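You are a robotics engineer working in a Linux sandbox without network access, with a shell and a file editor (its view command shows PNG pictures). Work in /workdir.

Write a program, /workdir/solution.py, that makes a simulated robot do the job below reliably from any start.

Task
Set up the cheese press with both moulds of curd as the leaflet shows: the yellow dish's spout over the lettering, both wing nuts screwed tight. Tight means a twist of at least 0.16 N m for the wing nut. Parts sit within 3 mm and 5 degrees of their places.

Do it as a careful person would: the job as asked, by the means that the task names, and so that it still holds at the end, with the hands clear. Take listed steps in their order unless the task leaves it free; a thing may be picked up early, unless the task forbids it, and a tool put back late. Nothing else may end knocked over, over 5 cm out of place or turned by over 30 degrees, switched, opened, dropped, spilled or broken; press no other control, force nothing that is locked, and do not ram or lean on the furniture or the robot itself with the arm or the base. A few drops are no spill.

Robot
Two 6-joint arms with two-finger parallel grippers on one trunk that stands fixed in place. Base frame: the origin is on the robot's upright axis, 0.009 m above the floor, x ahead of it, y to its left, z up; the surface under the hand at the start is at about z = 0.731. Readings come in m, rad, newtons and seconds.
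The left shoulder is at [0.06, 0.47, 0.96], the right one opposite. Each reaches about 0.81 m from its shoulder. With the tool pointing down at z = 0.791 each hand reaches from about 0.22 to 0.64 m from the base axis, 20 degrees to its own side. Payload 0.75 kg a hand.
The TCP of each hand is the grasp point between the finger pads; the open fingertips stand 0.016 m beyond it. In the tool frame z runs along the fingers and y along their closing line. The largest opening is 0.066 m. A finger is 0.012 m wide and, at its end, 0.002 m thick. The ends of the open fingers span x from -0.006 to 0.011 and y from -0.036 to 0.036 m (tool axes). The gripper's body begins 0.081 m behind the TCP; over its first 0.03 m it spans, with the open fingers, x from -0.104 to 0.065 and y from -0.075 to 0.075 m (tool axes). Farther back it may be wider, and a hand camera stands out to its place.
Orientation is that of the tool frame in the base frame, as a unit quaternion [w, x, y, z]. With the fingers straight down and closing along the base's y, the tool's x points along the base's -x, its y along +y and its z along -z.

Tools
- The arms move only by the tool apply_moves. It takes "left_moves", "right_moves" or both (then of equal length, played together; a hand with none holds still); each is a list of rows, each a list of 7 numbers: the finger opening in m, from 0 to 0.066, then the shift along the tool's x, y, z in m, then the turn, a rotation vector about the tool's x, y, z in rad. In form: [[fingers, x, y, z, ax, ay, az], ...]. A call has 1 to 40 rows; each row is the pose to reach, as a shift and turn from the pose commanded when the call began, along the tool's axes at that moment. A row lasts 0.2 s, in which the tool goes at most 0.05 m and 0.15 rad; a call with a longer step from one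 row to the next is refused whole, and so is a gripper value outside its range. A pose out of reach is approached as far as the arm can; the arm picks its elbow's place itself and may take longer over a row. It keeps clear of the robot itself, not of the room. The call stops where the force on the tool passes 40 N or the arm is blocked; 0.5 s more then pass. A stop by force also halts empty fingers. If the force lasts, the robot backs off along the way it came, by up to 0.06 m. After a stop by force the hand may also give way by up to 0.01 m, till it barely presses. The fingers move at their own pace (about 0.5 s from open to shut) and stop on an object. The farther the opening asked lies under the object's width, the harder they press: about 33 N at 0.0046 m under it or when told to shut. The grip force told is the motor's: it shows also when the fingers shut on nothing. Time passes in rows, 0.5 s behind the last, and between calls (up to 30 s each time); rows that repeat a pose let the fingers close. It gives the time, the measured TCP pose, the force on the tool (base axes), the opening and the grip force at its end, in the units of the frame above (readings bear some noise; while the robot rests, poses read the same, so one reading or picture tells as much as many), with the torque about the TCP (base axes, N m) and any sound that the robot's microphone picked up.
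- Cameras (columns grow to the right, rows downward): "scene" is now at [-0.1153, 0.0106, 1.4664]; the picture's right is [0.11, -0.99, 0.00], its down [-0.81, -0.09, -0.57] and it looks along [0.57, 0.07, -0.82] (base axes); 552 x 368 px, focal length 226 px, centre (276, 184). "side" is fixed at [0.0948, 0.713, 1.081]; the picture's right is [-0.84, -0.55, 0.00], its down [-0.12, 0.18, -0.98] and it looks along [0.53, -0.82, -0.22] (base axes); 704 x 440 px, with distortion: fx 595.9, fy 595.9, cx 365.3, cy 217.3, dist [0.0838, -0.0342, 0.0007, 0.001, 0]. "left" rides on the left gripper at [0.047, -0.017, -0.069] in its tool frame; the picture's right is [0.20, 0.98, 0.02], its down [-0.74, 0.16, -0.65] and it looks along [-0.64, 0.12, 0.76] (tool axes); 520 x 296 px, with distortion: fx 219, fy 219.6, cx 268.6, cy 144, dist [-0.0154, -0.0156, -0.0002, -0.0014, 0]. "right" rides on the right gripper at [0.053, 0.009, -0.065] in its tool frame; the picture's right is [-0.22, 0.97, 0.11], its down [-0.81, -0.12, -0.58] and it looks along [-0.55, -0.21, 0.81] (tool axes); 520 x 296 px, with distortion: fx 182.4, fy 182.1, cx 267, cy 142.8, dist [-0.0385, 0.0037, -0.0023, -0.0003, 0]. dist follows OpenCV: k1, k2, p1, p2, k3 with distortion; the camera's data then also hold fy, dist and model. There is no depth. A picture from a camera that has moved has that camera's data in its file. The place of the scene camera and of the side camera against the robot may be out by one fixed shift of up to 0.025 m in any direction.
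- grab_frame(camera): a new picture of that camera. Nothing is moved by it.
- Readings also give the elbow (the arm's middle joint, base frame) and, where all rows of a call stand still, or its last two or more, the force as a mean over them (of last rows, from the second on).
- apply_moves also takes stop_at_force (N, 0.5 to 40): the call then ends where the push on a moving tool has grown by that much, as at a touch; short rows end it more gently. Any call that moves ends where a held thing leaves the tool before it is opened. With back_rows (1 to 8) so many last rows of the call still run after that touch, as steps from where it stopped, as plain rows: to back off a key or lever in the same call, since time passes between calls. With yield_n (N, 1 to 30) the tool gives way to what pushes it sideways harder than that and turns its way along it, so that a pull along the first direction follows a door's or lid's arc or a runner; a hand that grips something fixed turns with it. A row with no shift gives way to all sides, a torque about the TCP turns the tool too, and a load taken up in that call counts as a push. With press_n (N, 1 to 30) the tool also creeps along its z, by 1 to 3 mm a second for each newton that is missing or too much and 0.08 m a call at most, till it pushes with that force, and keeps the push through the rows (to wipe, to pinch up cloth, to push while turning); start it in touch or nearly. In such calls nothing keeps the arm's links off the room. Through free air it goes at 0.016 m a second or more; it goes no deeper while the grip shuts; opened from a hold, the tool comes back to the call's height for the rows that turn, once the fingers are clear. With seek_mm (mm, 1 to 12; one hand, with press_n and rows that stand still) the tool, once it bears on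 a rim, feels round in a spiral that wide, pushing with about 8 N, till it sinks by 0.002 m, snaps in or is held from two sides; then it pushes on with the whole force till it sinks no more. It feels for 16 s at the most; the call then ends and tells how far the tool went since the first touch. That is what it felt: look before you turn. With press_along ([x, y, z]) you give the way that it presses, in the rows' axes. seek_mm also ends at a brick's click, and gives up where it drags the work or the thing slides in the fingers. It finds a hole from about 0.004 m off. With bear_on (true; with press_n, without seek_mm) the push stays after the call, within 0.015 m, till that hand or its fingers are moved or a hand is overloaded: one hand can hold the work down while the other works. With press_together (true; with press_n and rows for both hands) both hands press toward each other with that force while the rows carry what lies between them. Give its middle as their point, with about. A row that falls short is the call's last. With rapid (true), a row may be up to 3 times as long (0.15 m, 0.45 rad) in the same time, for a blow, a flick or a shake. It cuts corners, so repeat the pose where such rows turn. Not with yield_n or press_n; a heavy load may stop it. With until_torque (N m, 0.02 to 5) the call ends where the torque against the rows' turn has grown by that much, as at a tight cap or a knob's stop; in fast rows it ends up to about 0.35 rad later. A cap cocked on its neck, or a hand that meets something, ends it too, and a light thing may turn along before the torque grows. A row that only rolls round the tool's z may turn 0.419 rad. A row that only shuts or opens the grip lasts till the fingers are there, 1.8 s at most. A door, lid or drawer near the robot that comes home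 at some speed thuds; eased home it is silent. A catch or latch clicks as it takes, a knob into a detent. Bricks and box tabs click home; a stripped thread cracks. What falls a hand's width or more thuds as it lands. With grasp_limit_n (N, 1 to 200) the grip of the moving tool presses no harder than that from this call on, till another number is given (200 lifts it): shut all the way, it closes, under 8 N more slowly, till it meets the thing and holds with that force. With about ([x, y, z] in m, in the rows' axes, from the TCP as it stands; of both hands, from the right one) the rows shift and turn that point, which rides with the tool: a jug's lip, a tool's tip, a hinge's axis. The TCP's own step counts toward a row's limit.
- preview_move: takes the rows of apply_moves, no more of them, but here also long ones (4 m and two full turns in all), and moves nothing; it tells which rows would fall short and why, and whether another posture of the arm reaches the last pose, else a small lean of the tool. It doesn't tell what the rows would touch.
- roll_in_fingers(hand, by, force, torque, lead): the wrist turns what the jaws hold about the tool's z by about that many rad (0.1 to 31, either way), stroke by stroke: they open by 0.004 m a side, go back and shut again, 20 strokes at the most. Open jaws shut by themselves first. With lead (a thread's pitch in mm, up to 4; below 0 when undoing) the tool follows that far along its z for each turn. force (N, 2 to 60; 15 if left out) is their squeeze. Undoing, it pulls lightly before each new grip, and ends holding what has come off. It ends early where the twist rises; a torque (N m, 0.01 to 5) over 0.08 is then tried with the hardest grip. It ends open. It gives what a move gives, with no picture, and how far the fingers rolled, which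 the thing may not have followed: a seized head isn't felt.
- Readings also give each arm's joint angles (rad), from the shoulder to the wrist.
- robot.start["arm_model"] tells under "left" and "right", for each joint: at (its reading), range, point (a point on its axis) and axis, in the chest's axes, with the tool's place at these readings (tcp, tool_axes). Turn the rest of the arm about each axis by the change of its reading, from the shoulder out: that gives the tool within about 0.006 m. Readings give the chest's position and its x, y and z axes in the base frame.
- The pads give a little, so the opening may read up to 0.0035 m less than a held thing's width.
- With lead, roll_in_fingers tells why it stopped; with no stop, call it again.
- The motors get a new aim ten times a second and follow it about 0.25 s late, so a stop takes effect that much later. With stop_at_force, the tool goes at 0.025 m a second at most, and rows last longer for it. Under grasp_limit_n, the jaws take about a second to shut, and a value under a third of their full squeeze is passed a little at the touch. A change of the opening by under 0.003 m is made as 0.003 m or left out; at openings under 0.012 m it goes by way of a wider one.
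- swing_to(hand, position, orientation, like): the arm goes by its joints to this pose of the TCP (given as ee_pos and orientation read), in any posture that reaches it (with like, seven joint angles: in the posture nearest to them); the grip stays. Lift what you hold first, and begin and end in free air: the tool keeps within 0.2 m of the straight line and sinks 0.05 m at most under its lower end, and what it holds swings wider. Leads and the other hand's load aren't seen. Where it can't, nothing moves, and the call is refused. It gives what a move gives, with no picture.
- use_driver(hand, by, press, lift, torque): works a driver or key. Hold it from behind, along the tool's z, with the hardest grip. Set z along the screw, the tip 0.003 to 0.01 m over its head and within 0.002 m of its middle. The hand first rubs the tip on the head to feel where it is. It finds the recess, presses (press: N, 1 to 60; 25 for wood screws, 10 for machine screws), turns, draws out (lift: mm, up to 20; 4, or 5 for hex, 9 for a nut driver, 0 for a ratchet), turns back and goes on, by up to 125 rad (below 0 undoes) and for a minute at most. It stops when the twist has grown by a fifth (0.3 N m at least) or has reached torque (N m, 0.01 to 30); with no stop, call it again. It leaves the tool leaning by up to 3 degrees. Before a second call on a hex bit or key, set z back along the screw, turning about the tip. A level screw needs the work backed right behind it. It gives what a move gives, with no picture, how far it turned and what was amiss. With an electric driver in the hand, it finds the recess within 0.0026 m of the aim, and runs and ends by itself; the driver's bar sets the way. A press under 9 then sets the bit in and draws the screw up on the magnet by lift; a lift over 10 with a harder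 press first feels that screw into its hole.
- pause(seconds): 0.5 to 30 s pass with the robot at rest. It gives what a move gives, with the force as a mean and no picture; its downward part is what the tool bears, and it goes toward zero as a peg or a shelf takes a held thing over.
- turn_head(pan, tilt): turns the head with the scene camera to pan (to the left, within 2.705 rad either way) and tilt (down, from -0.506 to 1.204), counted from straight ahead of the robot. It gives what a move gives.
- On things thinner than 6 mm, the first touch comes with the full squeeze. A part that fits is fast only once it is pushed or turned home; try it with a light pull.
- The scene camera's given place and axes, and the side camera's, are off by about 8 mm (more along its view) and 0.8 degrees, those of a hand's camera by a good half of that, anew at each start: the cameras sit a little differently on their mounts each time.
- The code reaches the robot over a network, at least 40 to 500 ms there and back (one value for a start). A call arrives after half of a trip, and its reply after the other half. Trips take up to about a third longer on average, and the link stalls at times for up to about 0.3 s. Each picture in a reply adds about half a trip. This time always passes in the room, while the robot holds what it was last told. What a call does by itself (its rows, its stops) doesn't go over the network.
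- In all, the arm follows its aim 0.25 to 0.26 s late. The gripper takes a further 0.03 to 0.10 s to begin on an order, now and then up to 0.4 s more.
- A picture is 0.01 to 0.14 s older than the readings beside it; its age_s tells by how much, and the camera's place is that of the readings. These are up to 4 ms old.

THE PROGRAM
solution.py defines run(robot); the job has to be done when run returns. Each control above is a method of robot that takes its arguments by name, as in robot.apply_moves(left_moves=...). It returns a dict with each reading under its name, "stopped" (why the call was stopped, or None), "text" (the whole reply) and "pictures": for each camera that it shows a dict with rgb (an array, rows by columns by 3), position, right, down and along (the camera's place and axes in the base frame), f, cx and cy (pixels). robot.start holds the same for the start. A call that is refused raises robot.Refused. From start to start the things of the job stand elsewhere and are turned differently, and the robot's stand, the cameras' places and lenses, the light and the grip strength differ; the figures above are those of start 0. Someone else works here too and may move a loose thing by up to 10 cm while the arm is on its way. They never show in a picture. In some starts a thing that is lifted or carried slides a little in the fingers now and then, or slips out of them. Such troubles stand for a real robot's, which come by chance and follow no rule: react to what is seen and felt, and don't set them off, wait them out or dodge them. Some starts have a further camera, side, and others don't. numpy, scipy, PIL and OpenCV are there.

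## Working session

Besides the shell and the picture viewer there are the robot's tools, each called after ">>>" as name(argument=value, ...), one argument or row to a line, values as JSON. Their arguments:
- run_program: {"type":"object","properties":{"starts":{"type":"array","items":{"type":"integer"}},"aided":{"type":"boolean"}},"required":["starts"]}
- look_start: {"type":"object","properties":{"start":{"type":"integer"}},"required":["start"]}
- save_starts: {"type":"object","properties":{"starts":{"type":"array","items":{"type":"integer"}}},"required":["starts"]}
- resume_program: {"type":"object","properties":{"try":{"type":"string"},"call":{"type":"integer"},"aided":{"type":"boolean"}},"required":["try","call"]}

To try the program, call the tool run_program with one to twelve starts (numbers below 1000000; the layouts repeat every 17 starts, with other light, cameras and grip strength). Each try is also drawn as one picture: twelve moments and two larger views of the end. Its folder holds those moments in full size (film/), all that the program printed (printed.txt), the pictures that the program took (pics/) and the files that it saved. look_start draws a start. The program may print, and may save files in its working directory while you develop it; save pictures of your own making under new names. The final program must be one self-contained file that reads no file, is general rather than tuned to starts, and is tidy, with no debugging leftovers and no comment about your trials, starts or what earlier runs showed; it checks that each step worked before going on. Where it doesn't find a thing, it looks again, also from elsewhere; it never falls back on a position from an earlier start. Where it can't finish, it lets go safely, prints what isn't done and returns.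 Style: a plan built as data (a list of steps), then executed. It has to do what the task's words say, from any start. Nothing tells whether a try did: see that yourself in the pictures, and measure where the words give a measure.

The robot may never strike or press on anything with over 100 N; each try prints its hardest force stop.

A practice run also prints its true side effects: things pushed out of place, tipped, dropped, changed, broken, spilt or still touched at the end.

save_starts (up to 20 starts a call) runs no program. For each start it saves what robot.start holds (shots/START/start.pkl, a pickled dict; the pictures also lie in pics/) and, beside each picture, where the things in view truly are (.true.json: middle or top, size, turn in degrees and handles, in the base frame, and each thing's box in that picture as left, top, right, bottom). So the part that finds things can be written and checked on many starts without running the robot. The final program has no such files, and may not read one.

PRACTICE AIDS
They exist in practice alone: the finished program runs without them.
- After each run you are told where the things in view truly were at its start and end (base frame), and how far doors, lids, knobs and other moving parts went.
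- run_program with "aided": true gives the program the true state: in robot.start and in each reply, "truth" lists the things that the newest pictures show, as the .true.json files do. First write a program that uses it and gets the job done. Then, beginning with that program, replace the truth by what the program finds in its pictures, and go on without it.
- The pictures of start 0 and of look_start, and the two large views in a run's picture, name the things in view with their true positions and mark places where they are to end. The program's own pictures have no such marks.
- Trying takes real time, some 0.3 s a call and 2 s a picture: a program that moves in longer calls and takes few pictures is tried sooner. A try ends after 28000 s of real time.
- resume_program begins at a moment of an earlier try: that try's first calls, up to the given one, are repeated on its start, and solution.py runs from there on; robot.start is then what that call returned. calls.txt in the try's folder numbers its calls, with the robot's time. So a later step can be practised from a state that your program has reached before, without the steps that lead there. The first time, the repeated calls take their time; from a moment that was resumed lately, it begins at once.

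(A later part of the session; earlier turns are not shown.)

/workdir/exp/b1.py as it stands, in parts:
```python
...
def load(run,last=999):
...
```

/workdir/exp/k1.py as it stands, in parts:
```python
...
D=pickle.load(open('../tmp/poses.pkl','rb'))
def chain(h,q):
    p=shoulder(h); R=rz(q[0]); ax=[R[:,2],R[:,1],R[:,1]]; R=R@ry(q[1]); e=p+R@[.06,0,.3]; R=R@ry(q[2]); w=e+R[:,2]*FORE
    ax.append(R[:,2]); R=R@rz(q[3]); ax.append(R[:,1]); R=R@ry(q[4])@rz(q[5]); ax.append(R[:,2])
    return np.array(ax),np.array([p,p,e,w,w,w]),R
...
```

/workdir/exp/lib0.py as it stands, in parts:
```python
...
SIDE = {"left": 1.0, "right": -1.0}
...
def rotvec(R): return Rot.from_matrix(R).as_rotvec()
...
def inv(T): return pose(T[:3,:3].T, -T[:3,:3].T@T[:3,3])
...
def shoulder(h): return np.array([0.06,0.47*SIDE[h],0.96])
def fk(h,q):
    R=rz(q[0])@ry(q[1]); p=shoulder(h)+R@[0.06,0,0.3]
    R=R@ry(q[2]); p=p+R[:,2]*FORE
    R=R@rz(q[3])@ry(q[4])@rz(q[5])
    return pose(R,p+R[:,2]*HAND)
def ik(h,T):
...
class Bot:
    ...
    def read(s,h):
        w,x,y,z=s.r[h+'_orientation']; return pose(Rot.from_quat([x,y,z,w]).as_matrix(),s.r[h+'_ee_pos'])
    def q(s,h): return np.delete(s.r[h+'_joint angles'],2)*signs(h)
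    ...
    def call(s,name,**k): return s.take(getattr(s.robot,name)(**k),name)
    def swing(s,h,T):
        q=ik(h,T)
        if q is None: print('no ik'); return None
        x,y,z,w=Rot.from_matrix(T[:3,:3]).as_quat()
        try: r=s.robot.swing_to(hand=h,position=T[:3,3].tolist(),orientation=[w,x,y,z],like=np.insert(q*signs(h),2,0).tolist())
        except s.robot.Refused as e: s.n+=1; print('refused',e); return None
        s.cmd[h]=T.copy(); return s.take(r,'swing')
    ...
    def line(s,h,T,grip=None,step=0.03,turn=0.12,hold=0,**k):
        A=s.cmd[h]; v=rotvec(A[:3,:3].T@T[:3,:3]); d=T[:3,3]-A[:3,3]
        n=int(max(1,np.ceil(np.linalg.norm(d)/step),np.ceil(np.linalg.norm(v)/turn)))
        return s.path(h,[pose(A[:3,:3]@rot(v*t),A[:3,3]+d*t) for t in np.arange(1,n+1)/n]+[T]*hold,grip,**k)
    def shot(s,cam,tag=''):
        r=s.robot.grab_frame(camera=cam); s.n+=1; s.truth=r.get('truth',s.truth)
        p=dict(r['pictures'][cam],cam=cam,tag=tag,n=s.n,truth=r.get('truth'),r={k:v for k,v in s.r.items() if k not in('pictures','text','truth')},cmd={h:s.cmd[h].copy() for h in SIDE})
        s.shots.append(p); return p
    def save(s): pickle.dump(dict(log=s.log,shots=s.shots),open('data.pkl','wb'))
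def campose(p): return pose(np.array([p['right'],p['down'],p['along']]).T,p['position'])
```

>>> run_program(
  starts=[2],
  aided=true,
)

```text
start 2: the program ran to its end; ended at 42 s after 31 calls; force stops 0; side effects: none; picture: runs/004_start2/film.png
truly, at the start (base frame, m): whey dish middle [0.521, 0.155, 0.758], turned -55.0 degrees; filled curd mould middle [0.69, 0.063, 0.78], turned 107.0 degrees; wooden follower middle [0.41, -0.018, 0.77], turned -100.0 degrees; filled curd mould middle [0.333, -0.543, 0.776], turned -87.0 degrees; wooden follower middle [0.399, -0.435, 0.77], turned -21.0 degrees; press beam middle [0.658, -0.172, 0.756], turned -98.0 degrees; wing nut middle [0.499, -0.43, 0.758], turned 151.0 degrees; wing nut middle [0.578, -0.618, 0.758], turned -38.0 degrees; cheese press base middle [0.493, -0.21, 0.829], turned -97.0 degrees; press parts board middle [0.531, -0.214, 0.745], turned -97.0 degrees
truly, at the end (base frame, m): whey dish middle [0.521, 0.155, 0.758], turned -55.0 degrees; filled curd mould middle [0.69, 0.063, 0.78], turned 107.0 degrees; wooden follower middle [0.41, -0.018, 0.77], turned -100.0 degrees; filled curd mould middle [0.333, -0.543, 0.776], turned -87.0 degrees; wooden follower middle [0.399, -0.435, 0.77], turned -21.0 degrees; press beam middle [0.658, -0.172, 0.756], turned -98.0 degrees; wing nut middle [0.499, -0.43, 0.758], turned 151.0 degrees; wing nut middle [0.578, -0.618, 0.758], turned -38.0 degrees; leaflet middle [0.793, -0.276, 0.868], turned -97.0 degrees
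```

```bash
cd /workdir/exp; python3 - <<'E'
exec(open('k1.py').read().split('import sys')[0])
np.set_printoptions(precision=1)
L=pickle.load(open(f'../runs/004_start2/data.pkl','rb'))['log']
class R: pass
h='right'; q0=ik(h,L[2]['cmd'][h])
for l in L[2:]:
    R.start=l['r']; T=Bot(R).read(h); q=ik(h,T); qc=ik(h,l['cmd'][h]); ax,pt,_=chain(h,q); J=np.vstack([np.cross(ax,T[:3,3]-pt).T,ax.T])
    print(round((qc-q0)[0]*1e3),(q-q0)*1e3,(Bot(R).q(h)-q0)*1e3,l['r'][h+'_force'],(J.T@np.r_[l['r'][h+'_force'],l['r'][h+'_moment']])[:3])
E
```

```text
0 [-3.3  0.8 23.   1.9 -1.2  2.6] [-3.5  3.4 20.4  2.   1.6  2. ] [-10.1, 3.1, -0.2] [0.  0.5 3. ]
0 [-4.3  8.9 10.   2.7  1.8  1.4] [-3.5 10.4  8.4  2.   1.6 -0. ] [-10.8, 4.2, -1.8] [0.4 0.9 3.3]
4 [ 3.7  8.4 11.2  1.9  1.1  1.7] [ 3.5 10.4  8.4 -0.   1.6  2. ] [-7.6, 1.7, -0.9] [-0.3  0.6  2.3]
8 [4.4 9.9 8.8 5.9 3.1 1.2] [ 5.5 10.4  8.4  5.   1.6  2. ] [-5.8, 0.9, 1.3] [-0.3 -0.4  1.3]
12 [ 9.1 15.5  5.5  9.1  8.2  7. ] [ 8.5 17.4  3.4 10.  10.6  3. ] [-11.4, 2.6, -1.5] [-0.3  0.8  3.3]
16 [13.8 18.4  4.  14.5  8.4 10.1] [13.5 20.4  1.4 14.  10.6  9. ] [-11.2, 3.2, -2.7] [0.  1.4 3.7]
20 [15.3 24.9 -4.4 17.8 19.8 12.7] [13.5 26.4 -5.6 19.  19.6 10. ] [-11.2, 4.0, -1.7] [0.4 0.9 3.4]
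24 [21.4 28.9 -8.3 20.6 20.7 20.1] [ 20.5  31.4 -10.6  23.   20.6  17. ] [-10.3, 2.4, -2.1] [-0.2  1.1  3.2]
20 [ 21.6  30.  -11.5  22.8  23.4  17.7] [ 20.5  31.4 -12.6  24.   24.6  16. ] [-7.5, 1.8, -1.9] [-0.1  1.   2.4]
16 [ 19.1  31.5 -14.6  17.1  23.4  16.8] [ 19.5  31.4 -12.6  16.   20.6  17. ] [4.2, -0.3, 2.3] [ 0.4 -1.  -1.5]
12 [ 14.2  29.7 -11.6  14.   21.1  10.8] [ 13.5  31.4 -12.6  12.   20.6  10. ] [-0.4, 0.0, 1.3] [-0.1 -0.6 -0.3]
8 [10.4 29.  -9.1 13.4 16.9  5.1] [ 10.5  31.4 -12.6  12.   20.6   5. ] [4.2, -0.6, 1.3] [ 0.2 -0.6 -1.4]
4 [ 9.2 29.8 -7.3  2.9 13.4  4.9] [ 8.5 31.4 -7.6  3.  12.6  3. ] [9.9, -2.2, 1.8] [ 0.3 -0.9 -2.9]
0 [ 2.  29.2 -2.2  3.4 10.8 -0.5] [ 1.5 31.4 -5.6  3.  12.6 -2. ] [10.7, -2.2, 1.6] [ 0.5 -0.8 -3.1]
-4 [-2.2 29.1  6.   3.4 -1.9 -4.7] [-1.5 31.4  3.4  3.  -0.4 -5. ] [13.6, -4.7, 1.3] [-0.4 -0.8 -3.9]
-8 [-3.9 26.9  9.5 -7.1 -4.2 -5.3] [-3.5 29.4  8.4 -7.  -3.4 -5. ] [11.6, -3.1, -0.9] [ 0.2  0.4 -2.6]
-12 [-11.3  24.6  10.2  -7.1  -5.1 -12.7] [-10.5  26.4   8.4  -7.   -3.4 -12. ] [14.5, -3.6, 0.9] [ 0.5 -0.6 -4. ]
-16 [-11.8  18.3  15.5 -16.3  -9.  -14.3] [-10.5  20.4  11.4 -17.   -5.4 -14. ] [14.4, -4.4, -0.2] [ 0.1 -0.  -3.6]
-20 [-17.6  19.4  12.7 -17.3  -8.1 -19.9] [-17.5  20.4  13.4 -17.   -8.4 -21. ] [14.2, -3.8, -0.1] [ 0.4 -0.  -3.5]
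-24 [-23.8  12.   23.2 -16.6 -15.6 -28.2] [-24.5  13.4  20.4 -17.  -14.4 -28. ] [14.6, -4.1, 0.0] [ 0.3 -0.1 -3.7]
-20 [-24.   12.1  23.  -16.6 -15.6 -28.4] [-24.5  13.4  20.4 -17.  -14.4 -28. ] [10.5, -3.4, 0.0] [ 0.   0.  -2.6]
-16 [-19.7  11.9  22.7 -15.1 -16.3 -20.6] [-20.5  13.4  20.4 -14.  -15.4 -23. ] [6.7, -3.3, -1.5] [-0.6  0.5 -1.6]
-12 [-15.7  12.7  18.3 -11.   -7.  -17.9] [-13.5  13.4  16.4 -12.   -7.4 -16. ] [-4.8, 1.5, -3.3] [0.  1.5 2.1]
-8 [-12.   12.9  18.  -11.7  -6.8 -14. ] [-12.5  13.4  16.4 -12.   -7.4 -14. ] [-3.5, 0.8, -1.9] [-0.1  1.   1.5]
-4 [ -7.1  12.5  16.5 -10.7  -4.3  -7.4] [-8.5 13.4 15.4 -9.  -3.4 -9. ] [-4.0, 1.2, -2.0] [-0.   0.9  1.5]
0 [-1.9 12.3 16.3 -7.2 -4.5 -1.2] [-1.5 13.4 15.4 -7.  -3.4 -4. ] [-3.2, 0.8, -0.7] [-0.   0.4  1. ]
0 [-1.9 12.3 16.3 -7.2 -4.5 -1.2] [-1.5 13.4 15.4 -7.  -3.4 -4. ] [-3.6, 0.3, -1.6] [-0.4  0.9  1.4]
0 [-1.9 12.3 16.3 -7.2 -4.5 -1.2] [-1.5 13.4 15.4 -7.  -3.4 -4. ] [-3.0, 0.3, -1.4] [-0.3  0.7  1.1]
0 [-1.8 12.6 15.7 -7.2 -4.3 -1.2] [-1.5 13.4 15.4 -7.  -3.4 -4. ] [-2.7, 0.2, -1.1] [-0.3  0.5  1. ]
```

```bash
cd /workdir/exp; python3 - <<'E'
exec(open('k1.py').read().split('import sys')[0])
class R: pass
def tw(D): return np.r_[D[:3,3],rotvec(D[:3,:3])]*1e3
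for run in('003_start6','003_start13'):
  S=pickle.load(open(f'../runs/{run}/data.pkl','rb'))['shots']
  for h in SIDE:
    W=[s for s in S if s['cam']==h]; A=[];B=[];C=[]
    for s in W:
        R.start=s['r']; b=Bot(R); A.append(b.read(h)); B.append(fk(h,b.q(h))); C.append(campose(s))
    M=np.mean([inv(a)@c for a,c in zip(A,C)],0); C=[c@np.linalg.inv(M) for c in C]
    for n,X,Y in(('ee-fk',A,B),('ee-cam',A,C),('fk-cam',B,C)):
        E=np.array([tw(inv(x)@y) for x,y in zip(X,Y)]); print(run,h,n,E.mean(0),1.48*np.median(abs(E-np.median(E,0)),0))
E
```

```text
003_start6 left ee-fk [ 0.05 -0.03  0.34 -0.03  0.79  0.92] [0.34 0.32 0.41 0.79 1.24 1.  ]
003_start6 left ee-cam [-0. -0. -0.  0. -0.  0.] [0.1  0.17 0.14 0.76 1.07 0.85]
003_start6 left fk-cam [-0.05  0.03 -0.34  0.03 -0.79 -0.92] [0.34 0.41 0.48 0.87 1.   0.86]
003_start6 right ee-fk [-0.05 -0.09  0.32 -0.11  0.58 -0.42] [0.49 0.25 0.29 0.85 0.92 1.54]
003_start6 right ee-cam [-0. -0.  0.  0. -0.  0.] [0.13 0.12 0.12 0.82 0.91 0.99]
003_start6 right fk-cam [ 0.05  0.09 -0.32  0.11 -0.58  0.42] [0.45 0.25 0.34 0.89 0.98 1.12]
003_start13 left ee-fk [ 0.11 -0.07  0.44  0.21  1.21  1.34] [0.45 0.38 0.21 0.94 1.23 0.96]
003_start13 left ee-cam [-0. -0.  0.  0. -0.  0.] [0.1  0.18 0.22 1.02 0.99 0.86]
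003_start13 left fk-cam [-0.11  0.07 -0.44 -0.21 -1.21 -1.34] [0.45 0.27 0.36 0.83 1.22 0.65]
003_start13 right ee-fk [-0.1  -0.04  0.28  0.07  0.76 -1.23] [0.44 0.26 0.39 1.11 1.12 1.22]
003_start13 right ee-cam [-0. -0. -0. -0. -0.  0.] [0.25 0.2  0.14 0.79 1.09 1.04]
003_start13 right fk-cam [ 0.1   0.04 -0.28 -0.07 -0.76  1.23] [0.36 0.43 0.4  1.02 1.32 0.63]
```

```bash
cd /workdir
cat > src/00_geometry.py <<'E'
"""Set up the cheese press: dish, two moulds, two followers, beam, two wing nuts.

The robot photographs the table, fits edge models of the parts to the pictures and
calibrates both arms against them. Then it builds the plan as a list of steps and
executes it, looking before each grasp and checking the outcome of each step.
Poses are 4 x 4 matrices in the base frame; lengths are in metres unless marked MM.
"""
from dataclasses import dataclass
from functools import cached_property

import cv2
import numpy as np
from scipy.ndimage import uniform_filter1d
from scipy.spatial.transform import Rotation

MM = 1e-3
DEG = np.pi / 180
UP = np.array([0.0, 0.0, 1.0])


class Setback(Exception):
    """Something did not work out; the step may be tried again."""


# ------------------------------------------------------------------ geometry

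def rot(vector):
    return cv2.Rodrigues(np.array(vector, float))[0]


def rotvec(R):
    return Rotation.from_matrix(R).as_rotvec()


def rx(angle):
    return rot([angle, 0, 0])


def ry(angle):
    return rot([0, angle, 0])


def rz(angle):
    return rot([0, 0, angle])


def norm(vectors):
    return np.linalg.norm(vectors, axis=-1)


def unit(vector):
    return np.asarray(vector, float) / max(norm(vector), 1e-12)


def wrap(angle, period=2 * np.pi):
    return (angle + period / 2) % period - period / 2


def pose(R=None, at=(0, 0, 0)):
    T = np.eye(4)
    if R is not None:
        T[:3, :3] = R
    T[:3, 3] = at
    return T


def inv(T):
    return pose(T[:3, :3].T, -T[:3, :3].T @ T[:3, 3])


def apply(T, points):
    return np.asarray(points) @ T[:3, :3].T + T[:3, 3]


def shifted(T, shift):
    return pose(T[:3, :3], T[:3, 3] + shift)


def turned(T, R, pivot):
    return pose(R, pivot - R @ pivot) @ T


def twist(start, end):
    """Shift and rotation vector, in base axes, that take one pose to another."""
    return np.r_[end[:3, 3] - start[:3, 3], rotvec(end[:3, :3] @ start[:3, :3].T)]


def twisted(T, change):
    return pose(rot(change[3:]) @ T[:3, :3], T[:3, 3] + change[:3])


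def heading(T):
    return np.arctan2(T[1, 0], T[0, 0])


def tilt(T):
    return np.arccos(np.clip(T[2, 2], -1, 1))


def righted(T):
    """The rotation of a pose after the least turn that stands its z upright."""
    return rot(unit(np.cross(T[:3, 2], UP)) * tilt(T)) @ T[:3, :3]


# ---------------------------------------------------------------- kinematics

SIDES = {"left": 1.0, "right": -1.0}
UPPER_ARM = np.array([0.06, 0.0, 0.3])
FOREARM, HAND = 0.3, 0.1998
STRETCH = 0.596
JOINT_LOW = np.array([-3.054, -1.815, 0.035, -3.054, -1.832, -3.054])
JOINT_HIGH = np.array([3.054, 1.221, 3.106, 3.054, 2.199, 3.054])
FINGERS_DOWN = ry(np.pi)
OPEN = 0.066


class Linkage:
    """One arm's kinematics, as its motors read it and as it truly stands.

    The errors are six joint offsets, the shift (3) and tilt (2) of the shoulder,
    and the shift (3) and turn (3) of the fingers against the wrist.
    """

    SPREAD = np.r_[0.03, 0.03, 0.03, 0.06, 0.05, 0.06, [0.004] * 3, [0.005] * 2,
                   [0.001] * 3, [0.006] * 3]
    size = len(SPREAD)

    def __init__(self, side):
        self.shoulder = np.array([0.06, 0.47 * SIDES[side], 0.96])
        self.signs = np.array([-SIDES[side], 1, 1, -SIDES[side], 1, -SIDES[side]])
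        self.errors = np.zeros(self.size)

    def nudge(self, change):
        self.errors = self.errors + change

    def chain(self, q):
        """Joint axes, a point on each of them, and the tool's pose."""
        waist = rz(q[0])
        elbow = self.shoulder + waist @ ry(q[1]) @ UPPER_ARM
        forearm = waist @ ry(q[1] + q[2]) @ rz(q[3])
        wrist = elbow + FOREARM * forearm[:, 2]
        tool = forearm @ ry(q[4]) @ rz(q[5])
        axes = np.array([UP, waist[:, 1], waist[:, 1], forearm[:, 2], forearm[:, 1], tool[:, 2]])
        points = np.array([self.shoulder, self.shoulder, elbow, wrist, wrist, wrist])
        return axes, points, pose(tool, wrist + HAND * tool[:, 2])

    def read_pose(self, q):
        return self.chain(q)[2]

    def seat(self):
        leaning = turned(np.eye(4), rot([*self.errors[9:11], 0]), self.shoulder)
        return shifted(leaning, self.errors[6:9])

    def flange(self):
        return pose(rot(self.errors[14:]), self.errors[11:14])

    def true_pose(self, q, reading=None):
        """The tool's pose; the pose reading, if given, refines the coarser joint readings."""
        T = self.seat() @ self.read_pose(q + self.errors[:6])
        if reading is not None:
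            T = T @ inv(self.read_pose(q)) @ reading
        return T @ self.flange()

    def sensitivity(self, q, point):
        """How a frame that rides on the tool at this point moves with each error."""
        axes, points, tool = self.chain(q + self.errors[:6])

        def turns(axes, pivots):
            return np.c_[np.cross(axes, point - pivots), axes]

        def slides(axes):
            return np.c_[axes, 0 * axes]

        return np.vstack([turns(axes, points), slides(np.eye(3)),
                          turns(np.eye(3)[:2], self.shoulder), slides(tool[:3, :3].T),
                          turns(tool[:3, :3].T, tool[:3, 3])]).T

    def solve(self, T, near=None, stretch=STRETCH, margin=0.06):
        """Joint readings that truly put the tool at T, or None."""
        T = inv(self.seat()) @ T @ inv(self.flange())
        wrist = T[:3, 3] - HAND * T[:3, 2] - self.shoulder
        reach, upper = norm(wrist), norm(UPPER_ARM)
        if not 0.15 < reach < stretch:
            return None
        bend = np.arctan2(UPPER_ARM[0], UPPER_ARM[2])
        elbow = np.arccos((reach ** 2 - upper ** 2 - FOREARM ** 2) / (2 * upper * FOREARM))
        pitch = np.arccos(wrist[2] / reach) - np.arcsin(FOREARM * np.sin(elbow) / reach)
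        waist = np.arctan2(wrist[1], wrist[0])
        M = (rz(waist) @ ry(pitch + elbow)).T @ T[:3, :3]
        q = np.array([waist, pitch - bend, elbow + bend, np.arctan2(M[1, 2], M[0, 2]),
                      np.arccos(np.clip(M[2, 2], -1, 1)), np.arctan2(M[2, 1], -M[2, 0])])
        flipped = q * [1, 1, 1, 1, -1, 1] + [0, 0, 0, np.pi, 0, np.pi]
        roll = 0.0 if near is None else near[3]
        q = min(wrap(np.array([q, flipped]) - self.errors[:6]), key=lambda c: abs(c[3] - roll))
        return q if np.all(q > JOINT_LOW + margin) and np.all(q < JOINT_HIGH - margin) else None

    def bearing(self, point):
        return np.arctan2(point[1] - self.shoulder[1], point[0] - self.shoulder[0])

    def reaching(self, point, lean=0.0, roll=0.0, aside=0.0):
        """Tool pose at a point, leaning outward and aside, and rolled about itself."""
        return pose(rz(self.bearing(point)) @ ry(-lean) @ rx(aside) @ rz(roll) @ FINGERS_DOWN,
                    point)


E
cat > exp/e3.py <<'E'
def run(robot):
    b=Bot(robot)
    for h in SIDE:
        T=b.cmd[h].copy(); T[2,3]=max(T[2,3],1.04); b.line(h,T)
    def P(h,r,az,z,roll,lean,aside):
        k=-SIDE[h]; a=np.radians(az)*k; p=shoulder(h)+[r*np.cos(a),r*np.sin(a),z-.96]
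        return pose(rz(a)@ry(-np.radians(lean))@rx(k*np.radians(aside))@rz(k*np.radians(roll))@ry(np.pi),p)
    park=(0.32,-25,1.03,0,0,0)
    for h in SIDE: b.swing(h,P(h,*park))
    b.call('turn_head',pan=-0.1,tilt=0.82)
    b.shot('scene','scene')
    for h in SIDE:
        for v in [(.42,-5,.99,5,0,0),(.55,3,.98,70,10,0),(.60,24,1.0,145,25,0),(.50,42,1.0,60,10,-20),(.34,25,.99,-25,15,0),(.53,45,1.0,-45,0,0),(.62,43,1.0,-135,30,0),(.48,15,.99,-80,0,20)]:
            if b.swing(h,P(h,*v)) is not None:
                b.call('pause',seconds=0.5); b.shot(h,'survey')
        b.swing(h,P(h,*park))
    b.save()
E
cat exp/lib0.py exp/e3.py > solution.py
```

```text
(no output)
```

>>> run_program(
  starts=[0,1,2,4,5,9,10,15,16],
  aided=true,
)

```text
start 0: the program ran to its end; ended at 63 s after 56 calls; force stops 0; side effects: none; picture: runs/005_start0/film.png
truly, at the start (base frame, m): whey dish middle [0.437, 0.109, 0.752], turned -144.0 degrees; filled curd mould middle [0.558, -0.497, 0.776], turned -4.0 degrees; wooden follower middle [0.721, 0.275, 0.767], turned 86.0 degrees; filled curd mould middle [0.621, 0.184, 0.776], turned 15.0 degrees; wooden follower middle [0.47, -0.366, 0.767], turned -145.0 degrees; press beam middle [0.696, -0.257, 0.752], turned 104.0 degrees; wing nut middle [0.58, -0.372, 0.754], turned 117.0 degrees; wing nut middle [0.632, -0.436, 0.754], turned -148.0 degrees; cheese press base middle [0.559, -0.155, 0.827], turned -90.0 degrees; press parts board middle [0.598, -0.156, 0.741], turned -90.0 degrees
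truly, at the end (base frame, m): whey dish middle [0.437, 0.109, 0.752], turned -144.0 degrees; filled curd mould middle [0.558, -0.497, 0.776], turned -4.0 degrees; wooden follower middle [0.721, 0.275, 0.767], turned 86.0 degrees; filled curd mould middle [0.621, 0.184, 0.776], turned 15.0 degrees; wooden follower middle [0.47, -0.366, 0.767], turned -145.0 degrees; press beam middle [0.696, -0.257, 0.752], turned 104.0 degrees; wing nut middle [0.58, -0.372, 0.754], turned 117.0 degrees; wing nut middle [0.632, -0.436, 0.754], turned -148.0 degrees

start 1: the program ran to its end; ended at 73 s after 56 calls; force stops 0; side effects: none; picture: runs/005_start1/film.png
truly, at the start (base frame, m): whey dish middle [0.443, 0.151, 0.757], turned 159.0 degrees; filled curd mould middle [0.4, -0.263, 0.78], turned 143.0 degrees; wooden follower middle [0.354, -0.031, 0.765], turned -84.0 degrees; filled curd mould middle [0.451, -0.475, 0.78], turned -6.0 degrees; wooden follower middle [0.687, 0.246, 0.765], turned -74.0 degrees; press beam middle [0.599, -0.167, 0.755], turned 76.0 degrees; wing nut middle [0.528, -0.309, 0.757], turned 167.0 degrees; wing nut middle [0.653, -0.374, 0.757], turned -33.0 degrees; cheese press base middle [0.481, -0.084, 0.831], turned -90.0 degrees; press parts board middle [0.52, -0.084, 0.743], turned -90.0 degrees
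truly, at the end (base frame, m): whey dish middle [0.443, 0.151, 0.757], turned 159.0 degrees; filled curd mould middle [0.4, -0.263, 0.78], turned 143.0 degrees; wooden follower middle [0.354, -0.031, 0.765], turned -84.0 degrees; filled curd mould middle [0.451, -0.475, 0.78], turned -6.0 degrees; wooden follower middle [0.687, 0.246, 0.765], turned -74.0 degrees; press beam middle [0.599, -0.167, 0.755], turned 76.0 degrees; wing nut middle [0.528, -0.309, 0.757], turned 167.0 degrees; wing nut middle [0.653, -0.374, 0.757], turned -33.0 degrees

start 2: the program ran to its end; ended at 76 s after 56 calls; force stops 0; side effects: none; picture: runs/005_start2/film.png
truly, at the start (base frame, m): whey dish middle [0.521, 0.155, 0.758], turned -55.0 degrees; filled curd mould middle [0.69, 0.063, 0.78], turned 107.0 degrees; wooden follower middle [0.41, -0.018, 0.77], turned -100.0 degrees; filled curd mould middle [0.333, -0.543, 0.776], turned -87.0 degrees; wooden follower middle [0.399, -0.435, 0.77], turned -21.0 degrees; press beam middle [0.658, -0.172, 0.756], turned -98.0 degrees; wing nut middle [0.499, -0.43, 0.758], turned 151.0 degrees; wing nut middle [0.578, -0.618, 0.758], turned -38.0 degrees; cheese press base middle [0.493, -0.21, 0.829], turned -97.0 degrees; press parts board middle [0.531, -0.214, 0.745], turned -97.0 degrees
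truly, at the end (base frame, m): whey dish middle [0.521, 0.155, 0.758], turned -55.0 degrees; filled curd mould middle [0.69, 0.063, 0.78], turned 107.0 degrees; wooden follower middle [0.41, -0.018, 0.77], turned -100.0 degrees; filled curd mould middle [0.333, -0.543, 0.776], turned -87.0 degrees; wooden follower middle [0.399, -0.435, 0.77], turned -21.0 degrees; press beam middle [0.658, -0.172, 0.756], turned -98.0 degrees; wing nut middle [0.499, -0.43, 0.758], turned 151.0 degrees; wing nut middle [0.578, -0.618, 0.758], turned -38.0 degrees

start 4: the program ran to its end; ended at 67 s after 56 calls; force stops 0; side effects: none; picture: runs/005_start4/film.png
truly, at the start (base frame, m): whey dish middle [0.473, 0.12, 0.762], turned 29.0 degrees; filled curd mould middle [0.366, -0.188, 0.777], turned 133.0 degrees; wooden follower middle [0.629, 0.084, 0.774], turned 93.0 degrees; filled curd mould middle [0.442, -0.45, 0.783], turned 160.0 degrees; wooden follower middle [0.629, 0.246, 0.774], turned 21.0 degrees; press beam middle [0.648, -0.141, 0.76], turned 92.0 degrees; wing nut middle [0.61, -0.361, 0.762], turned -74.0 degrees; wing nut middle [0.546, -0.512, 0.762], turned -116.0 degrees; cheese press base middle [0.501, -0.146, 0.832], turned -95.0 degrees; press parts board middle [0.538, -0.149, 0.749], turned -95.0 degrees
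truly, at the end (base frame, m): whey dish middle [0.473, 0.12, 0.762], turned 29.0 degrees; filled curd mould middle [0.366, -0.188, 0.777], turned 133.0 degrees; wooden follower middle [0.629, 0.084, 0.774], turned 93.0 degrees; filled curd mould middle [0.442, -0.45, 0.783], turned 160.0 degrees; wooden follower middle [0.629, 0.246, 0.774], turned 21.0 degrees; press beam middle [0.648, -0.141, 0.76], turned 92.0 degrees; wing nut middle [0.61, -0.361, 0.762], turned -74.0 degrees; wing nut middle [0.546, -0.512, 0.762], turned -116.0 degrees

start 5: the program ran to its end; ended at 74 s after 56 calls; force stops 0; side effects: none; picture: runs/005_start5/film.png
truly, at the start (base frame, m): whey dish middle [0.459, 0.217, 0.772], turned 126.0 degrees; filled curd mould middle [0.429, -0.279, 0.794], turned 43.0 degrees; wooden follower middle [0.529, -0.506, 0.784], turned -51.0 degrees; filled curd mould middle [0.591, 0.133, 0.794], turned 97.0 degrees; wooden follower middle [0.642, 0.262, 0.784], turned 49.0 degrees; press beam middle [0.634, -0.078, 0.77], turned 94.0 degrees; wing nut middle [0.568, -0.282, 0.772], turned 127.0 degrees; wing nut middle [0.557, -0.341, 0.772], turned 176.0 degrees; cheese press base middle [0.509, -0.098, 0.843], turned -90.0 degrees; press parts board middle [0.547, -0.098, 0.759], turned -90.0 degrees; oak tile frame middle [0.363, -0.099, 0.668], turned -90.0 degrees; tile parts board middle [0.402, -0.099, 0.658], turned -90.0 degrees
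truly, at the end (base frame, m): whey dish middle [0.459, 0.217, 0.772], turned 126.0 degrees; filled curd mould middle [0.429, -0.279, 0.794], turned 43.0 degrees; wooden follower middle [0.529, -0.506, 0.784], turned -51.0 degrees; filled curd mould middle [0.591, 0.133, 0.794], turned 97.0 degrees; wooden follower middle [0.642, 0.262, 0.784], turned 49.0 degrees; press beam middle [0.634, -0.078, 0.77], turned 94.0 degrees; wing nut middle [0.568, -0.282, 0.772], turned 127.0 degrees; wing nut middle [0.557, -0.341, 0.772], turned 176.0 degrees

start 9: the program ran to its end; ended at 59 s after 56 calls; force stops 0; side effects: none; picture: runs/005_start9/film.png
truly, at the start (base frame, m): whey dish middle [0.345, 0.186, 0.753], turned -127.0 degrees; filled curd mould middle [0.516, 0.172, 0.779], turned 75.0 degrees; wooden follower middle [0.416, -0.23, 0.769], turned 20.0 degrees; filled curd mould middle [0.651, 0.194, 0.779], turned 6.0 degrees; wooden follower middle [0.501, -0.429, 0.769], turned -30.0 degrees; press beam middle [0.66, -0.064, 0.754], turned 96.0 degrees; wing nut middle [0.639, -0.267, 0.756], turned -67.0 degrees; wing nut middle [0.629, -0.463, 0.756], turned 153.0 degrees; cheese press base middle [0.497, -0.062, 0.829], turned -86.0 degrees; press parts board middle [0.536, -0.059, 0.743], turned -86.0 degrees; oak tile frame middle [0.355, -0.072, 0.651], turned -86.0 degrees; tile parts board middle [0.392, -0.07, 0.641], turned -86.0 degrees
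truly, at the end (base frame, m): whey dish middle [0.345, 0.186, 0.753], turned -127.0 degrees; filled curd mould middle [0.516, 0.172, 0.779], turned 75.0 degrees; wooden follower middle [0.416, -0.23, 0.769], turned 20.0 degrees; filled curd mould middle [0.651, 0.194, 0.779], turned 6.0 degrees; wooden follower middle [0.501, -0.429, 0.769], turned -30.0 degrees; press beam middle [0.66, -0.064, 0.754], turned 96.0 degrees; wing nut middle [0.639, -0.267, 0.756], turned -67.0 degrees; wing nut middle [0.629, -0.463, 0.756], turned 153.0 degrees

start 10: the program ran to its end; ended at 60 s after 56 calls; force stops 0; side effects: none; picture: runs/005_start10/film.png
truly, at the start (base frame, m): whey dish middle [0.367, 0.296, 0.764], turned 174.0 degrees; filled curd mould middle [0.419, -0.165, 0.787], turned -148.0 degrees; wooden follower middle [0.596, 0.297, 0.777], turned -22.0 degrees; filled curd mould middle [0.4, -0.318, 0.783], turned 5.0 degrees; wooden follower middle [0.605, 0.425, 0.777], turned -121.0 degrees; press beam middle [0.608, 0.055, 0.763], turned 113.0 degrees; wing nut middle [0.637, -0.128, 0.764], turned -27.0 degrees; wing nut middle [0.583, -0.352, 0.764], turned -126.0 degrees; cheese press base middle [0.484, 0.029, 0.837], turned -83.0 degrees; press parts board middle [0.523, 0.033, 0.751], turned -83.0 degrees
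truly, at the end (base frame, m): whey dish middle [0.367, 0.296, 0.764], turned 174.0 degrees; filled curd mould middle [0.419, -0.165, 0.787], turned -148.0 degrees; wooden follower middle [0.596, 0.297, 0.777], turned -22.0 degrees; filled curd mould middle [0.4, -0.318, 0.783], turned 5.0 degrees; wooden follower middle [0.605, 0.425, 0.777], turned -121.0 degrees; press beam middle [0.608, 0.055, 0.763], turned 113.0 degrees; wing nut middle [0.637, -0.128, 0.764], turned -27.0 degrees; wing nut middle [0.583, -0.352, 0.764], turned -126.0 degrees

start 15: the program ran to its end; ended at 73 s after 56 calls; force stops 0; side effects: none; picture: runs/005_start15/film.png
truly, at the start (base frame, m): whey dish middle [0.422, 0.297, 0.758], turned 163.0 degrees; filled curd mould middle [0.595, 0.222, 0.781], turned -180.0 degrees; wooden follower middle [0.471, -0.219, 0.771], turned -20.0 degrees; filled curd mould middle [0.457, -0.38, 0.781], turned -83.0 degrees; wooden follower middle [0.708, 0.322, 0.767], turned -12.0 degrees; press beam middle [0.652, -0.169, 0.756], turned -86.0 degrees; wing nut middle [0.547, -0.224, 0.758], turned -119.0 degrees; wing nut middle [0.611, -0.293, 0.758], turned 75.0 degrees; cheese press base middle [0.498, 0.002, 0.833], turned -91.0 degrees; press parts board middle [0.538, 0.001, 0.744], turned -91.0 degrees; oak tile frame middle [0.355, 0.005, 0.652], turned -91.0 degrees; tile parts board middle [0.393, 0.004, 0.643], turned -91.0 degrees
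truly, at the end (base frame, m): whey dish middle [0.422, 0.297, 0.758], turned 163.0 degrees; filled curd mould middle [0.595, 0.222, 0.781], turned -180.0 degrees; wooden follower middle [0.471, -0.219, 0.771], turned -20.0 degrees; filled curd mould middle [0.457, -0.38, 0.781], turned -83.0 degrees; wooden follower middle [0.708, 0.322, 0.767], turned -12.0 degrees; press beam middle [0.652, -0.169, 0.756], turned -86.0 degrees; wing nut middle [0.547, -0.224, 0.758], turned -119.0 degrees; wing nut middle [0.611, -0.293, 0.758], turned 75.0 degrees

start 16: the program ran to its end; ended at 56 s after 56 calls; force stops 0; side effects: none; picture: runs/005_start16/film.png
truly, at the start (base frame, m): whey dish middle [0.422, 0.25, 0.757], turned -96.0 degrees; filled curd mould middle [0.38, -0.269, 0.774], turned 62.0 degrees; wooden follower middle [0.569, 0.222, 0.77], turned -10.0 degrees; filled curd mould middle [0.382, -0.388, 0.774], turned -150.0 degrees; wooden follower middle [0.588, 0.3, 0.77], turned -5.0 degrees; press beam middle [0.63, -0.151, 0.755], turned 75.0 degrees; wing nut middle [0.521, -0.256, 0.757], turned -146.0 degrees; wing nut middle [0.539, -0.351, 0.757], turned 77.0 degrees; cheese press base middle [0.499, -0.073, 0.83], turned -87.0 degrees; press parts board middle [0.538, -0.071, 0.744], turned -87.0 degrees; oak tile frame middle [0.355, -0.08, 0.653], turned -87.0 degrees; tile parts board middle [0.393, -0.078, 0.643], turned -87.0 degrees
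truly, at the end (base frame, m): whey dish middle [0.422, 0.25, 0.757], turned -96.0 degrees; filled curd mould middle [0.38, -0.269, 0.774], turned 62.0 degrees; wooden follower middle [0.569, 0.222, 0.77], turned -10.0 degrees; filled curd mould middle [0.382, -0.388, 0.774], turned -150.0 degrees; wooden follower middle [0.588, 0.3, 0.77], turned -5.0 degrees; press beam middle [0.63, -0.151, 0.755], turned 75.0 degrees; wing nut middle [0.521, -0.256, 0.757], turned -146.0 degrees; wing nut middle [0.539, -0.351, 0.757], turned 77.0 degrees
```

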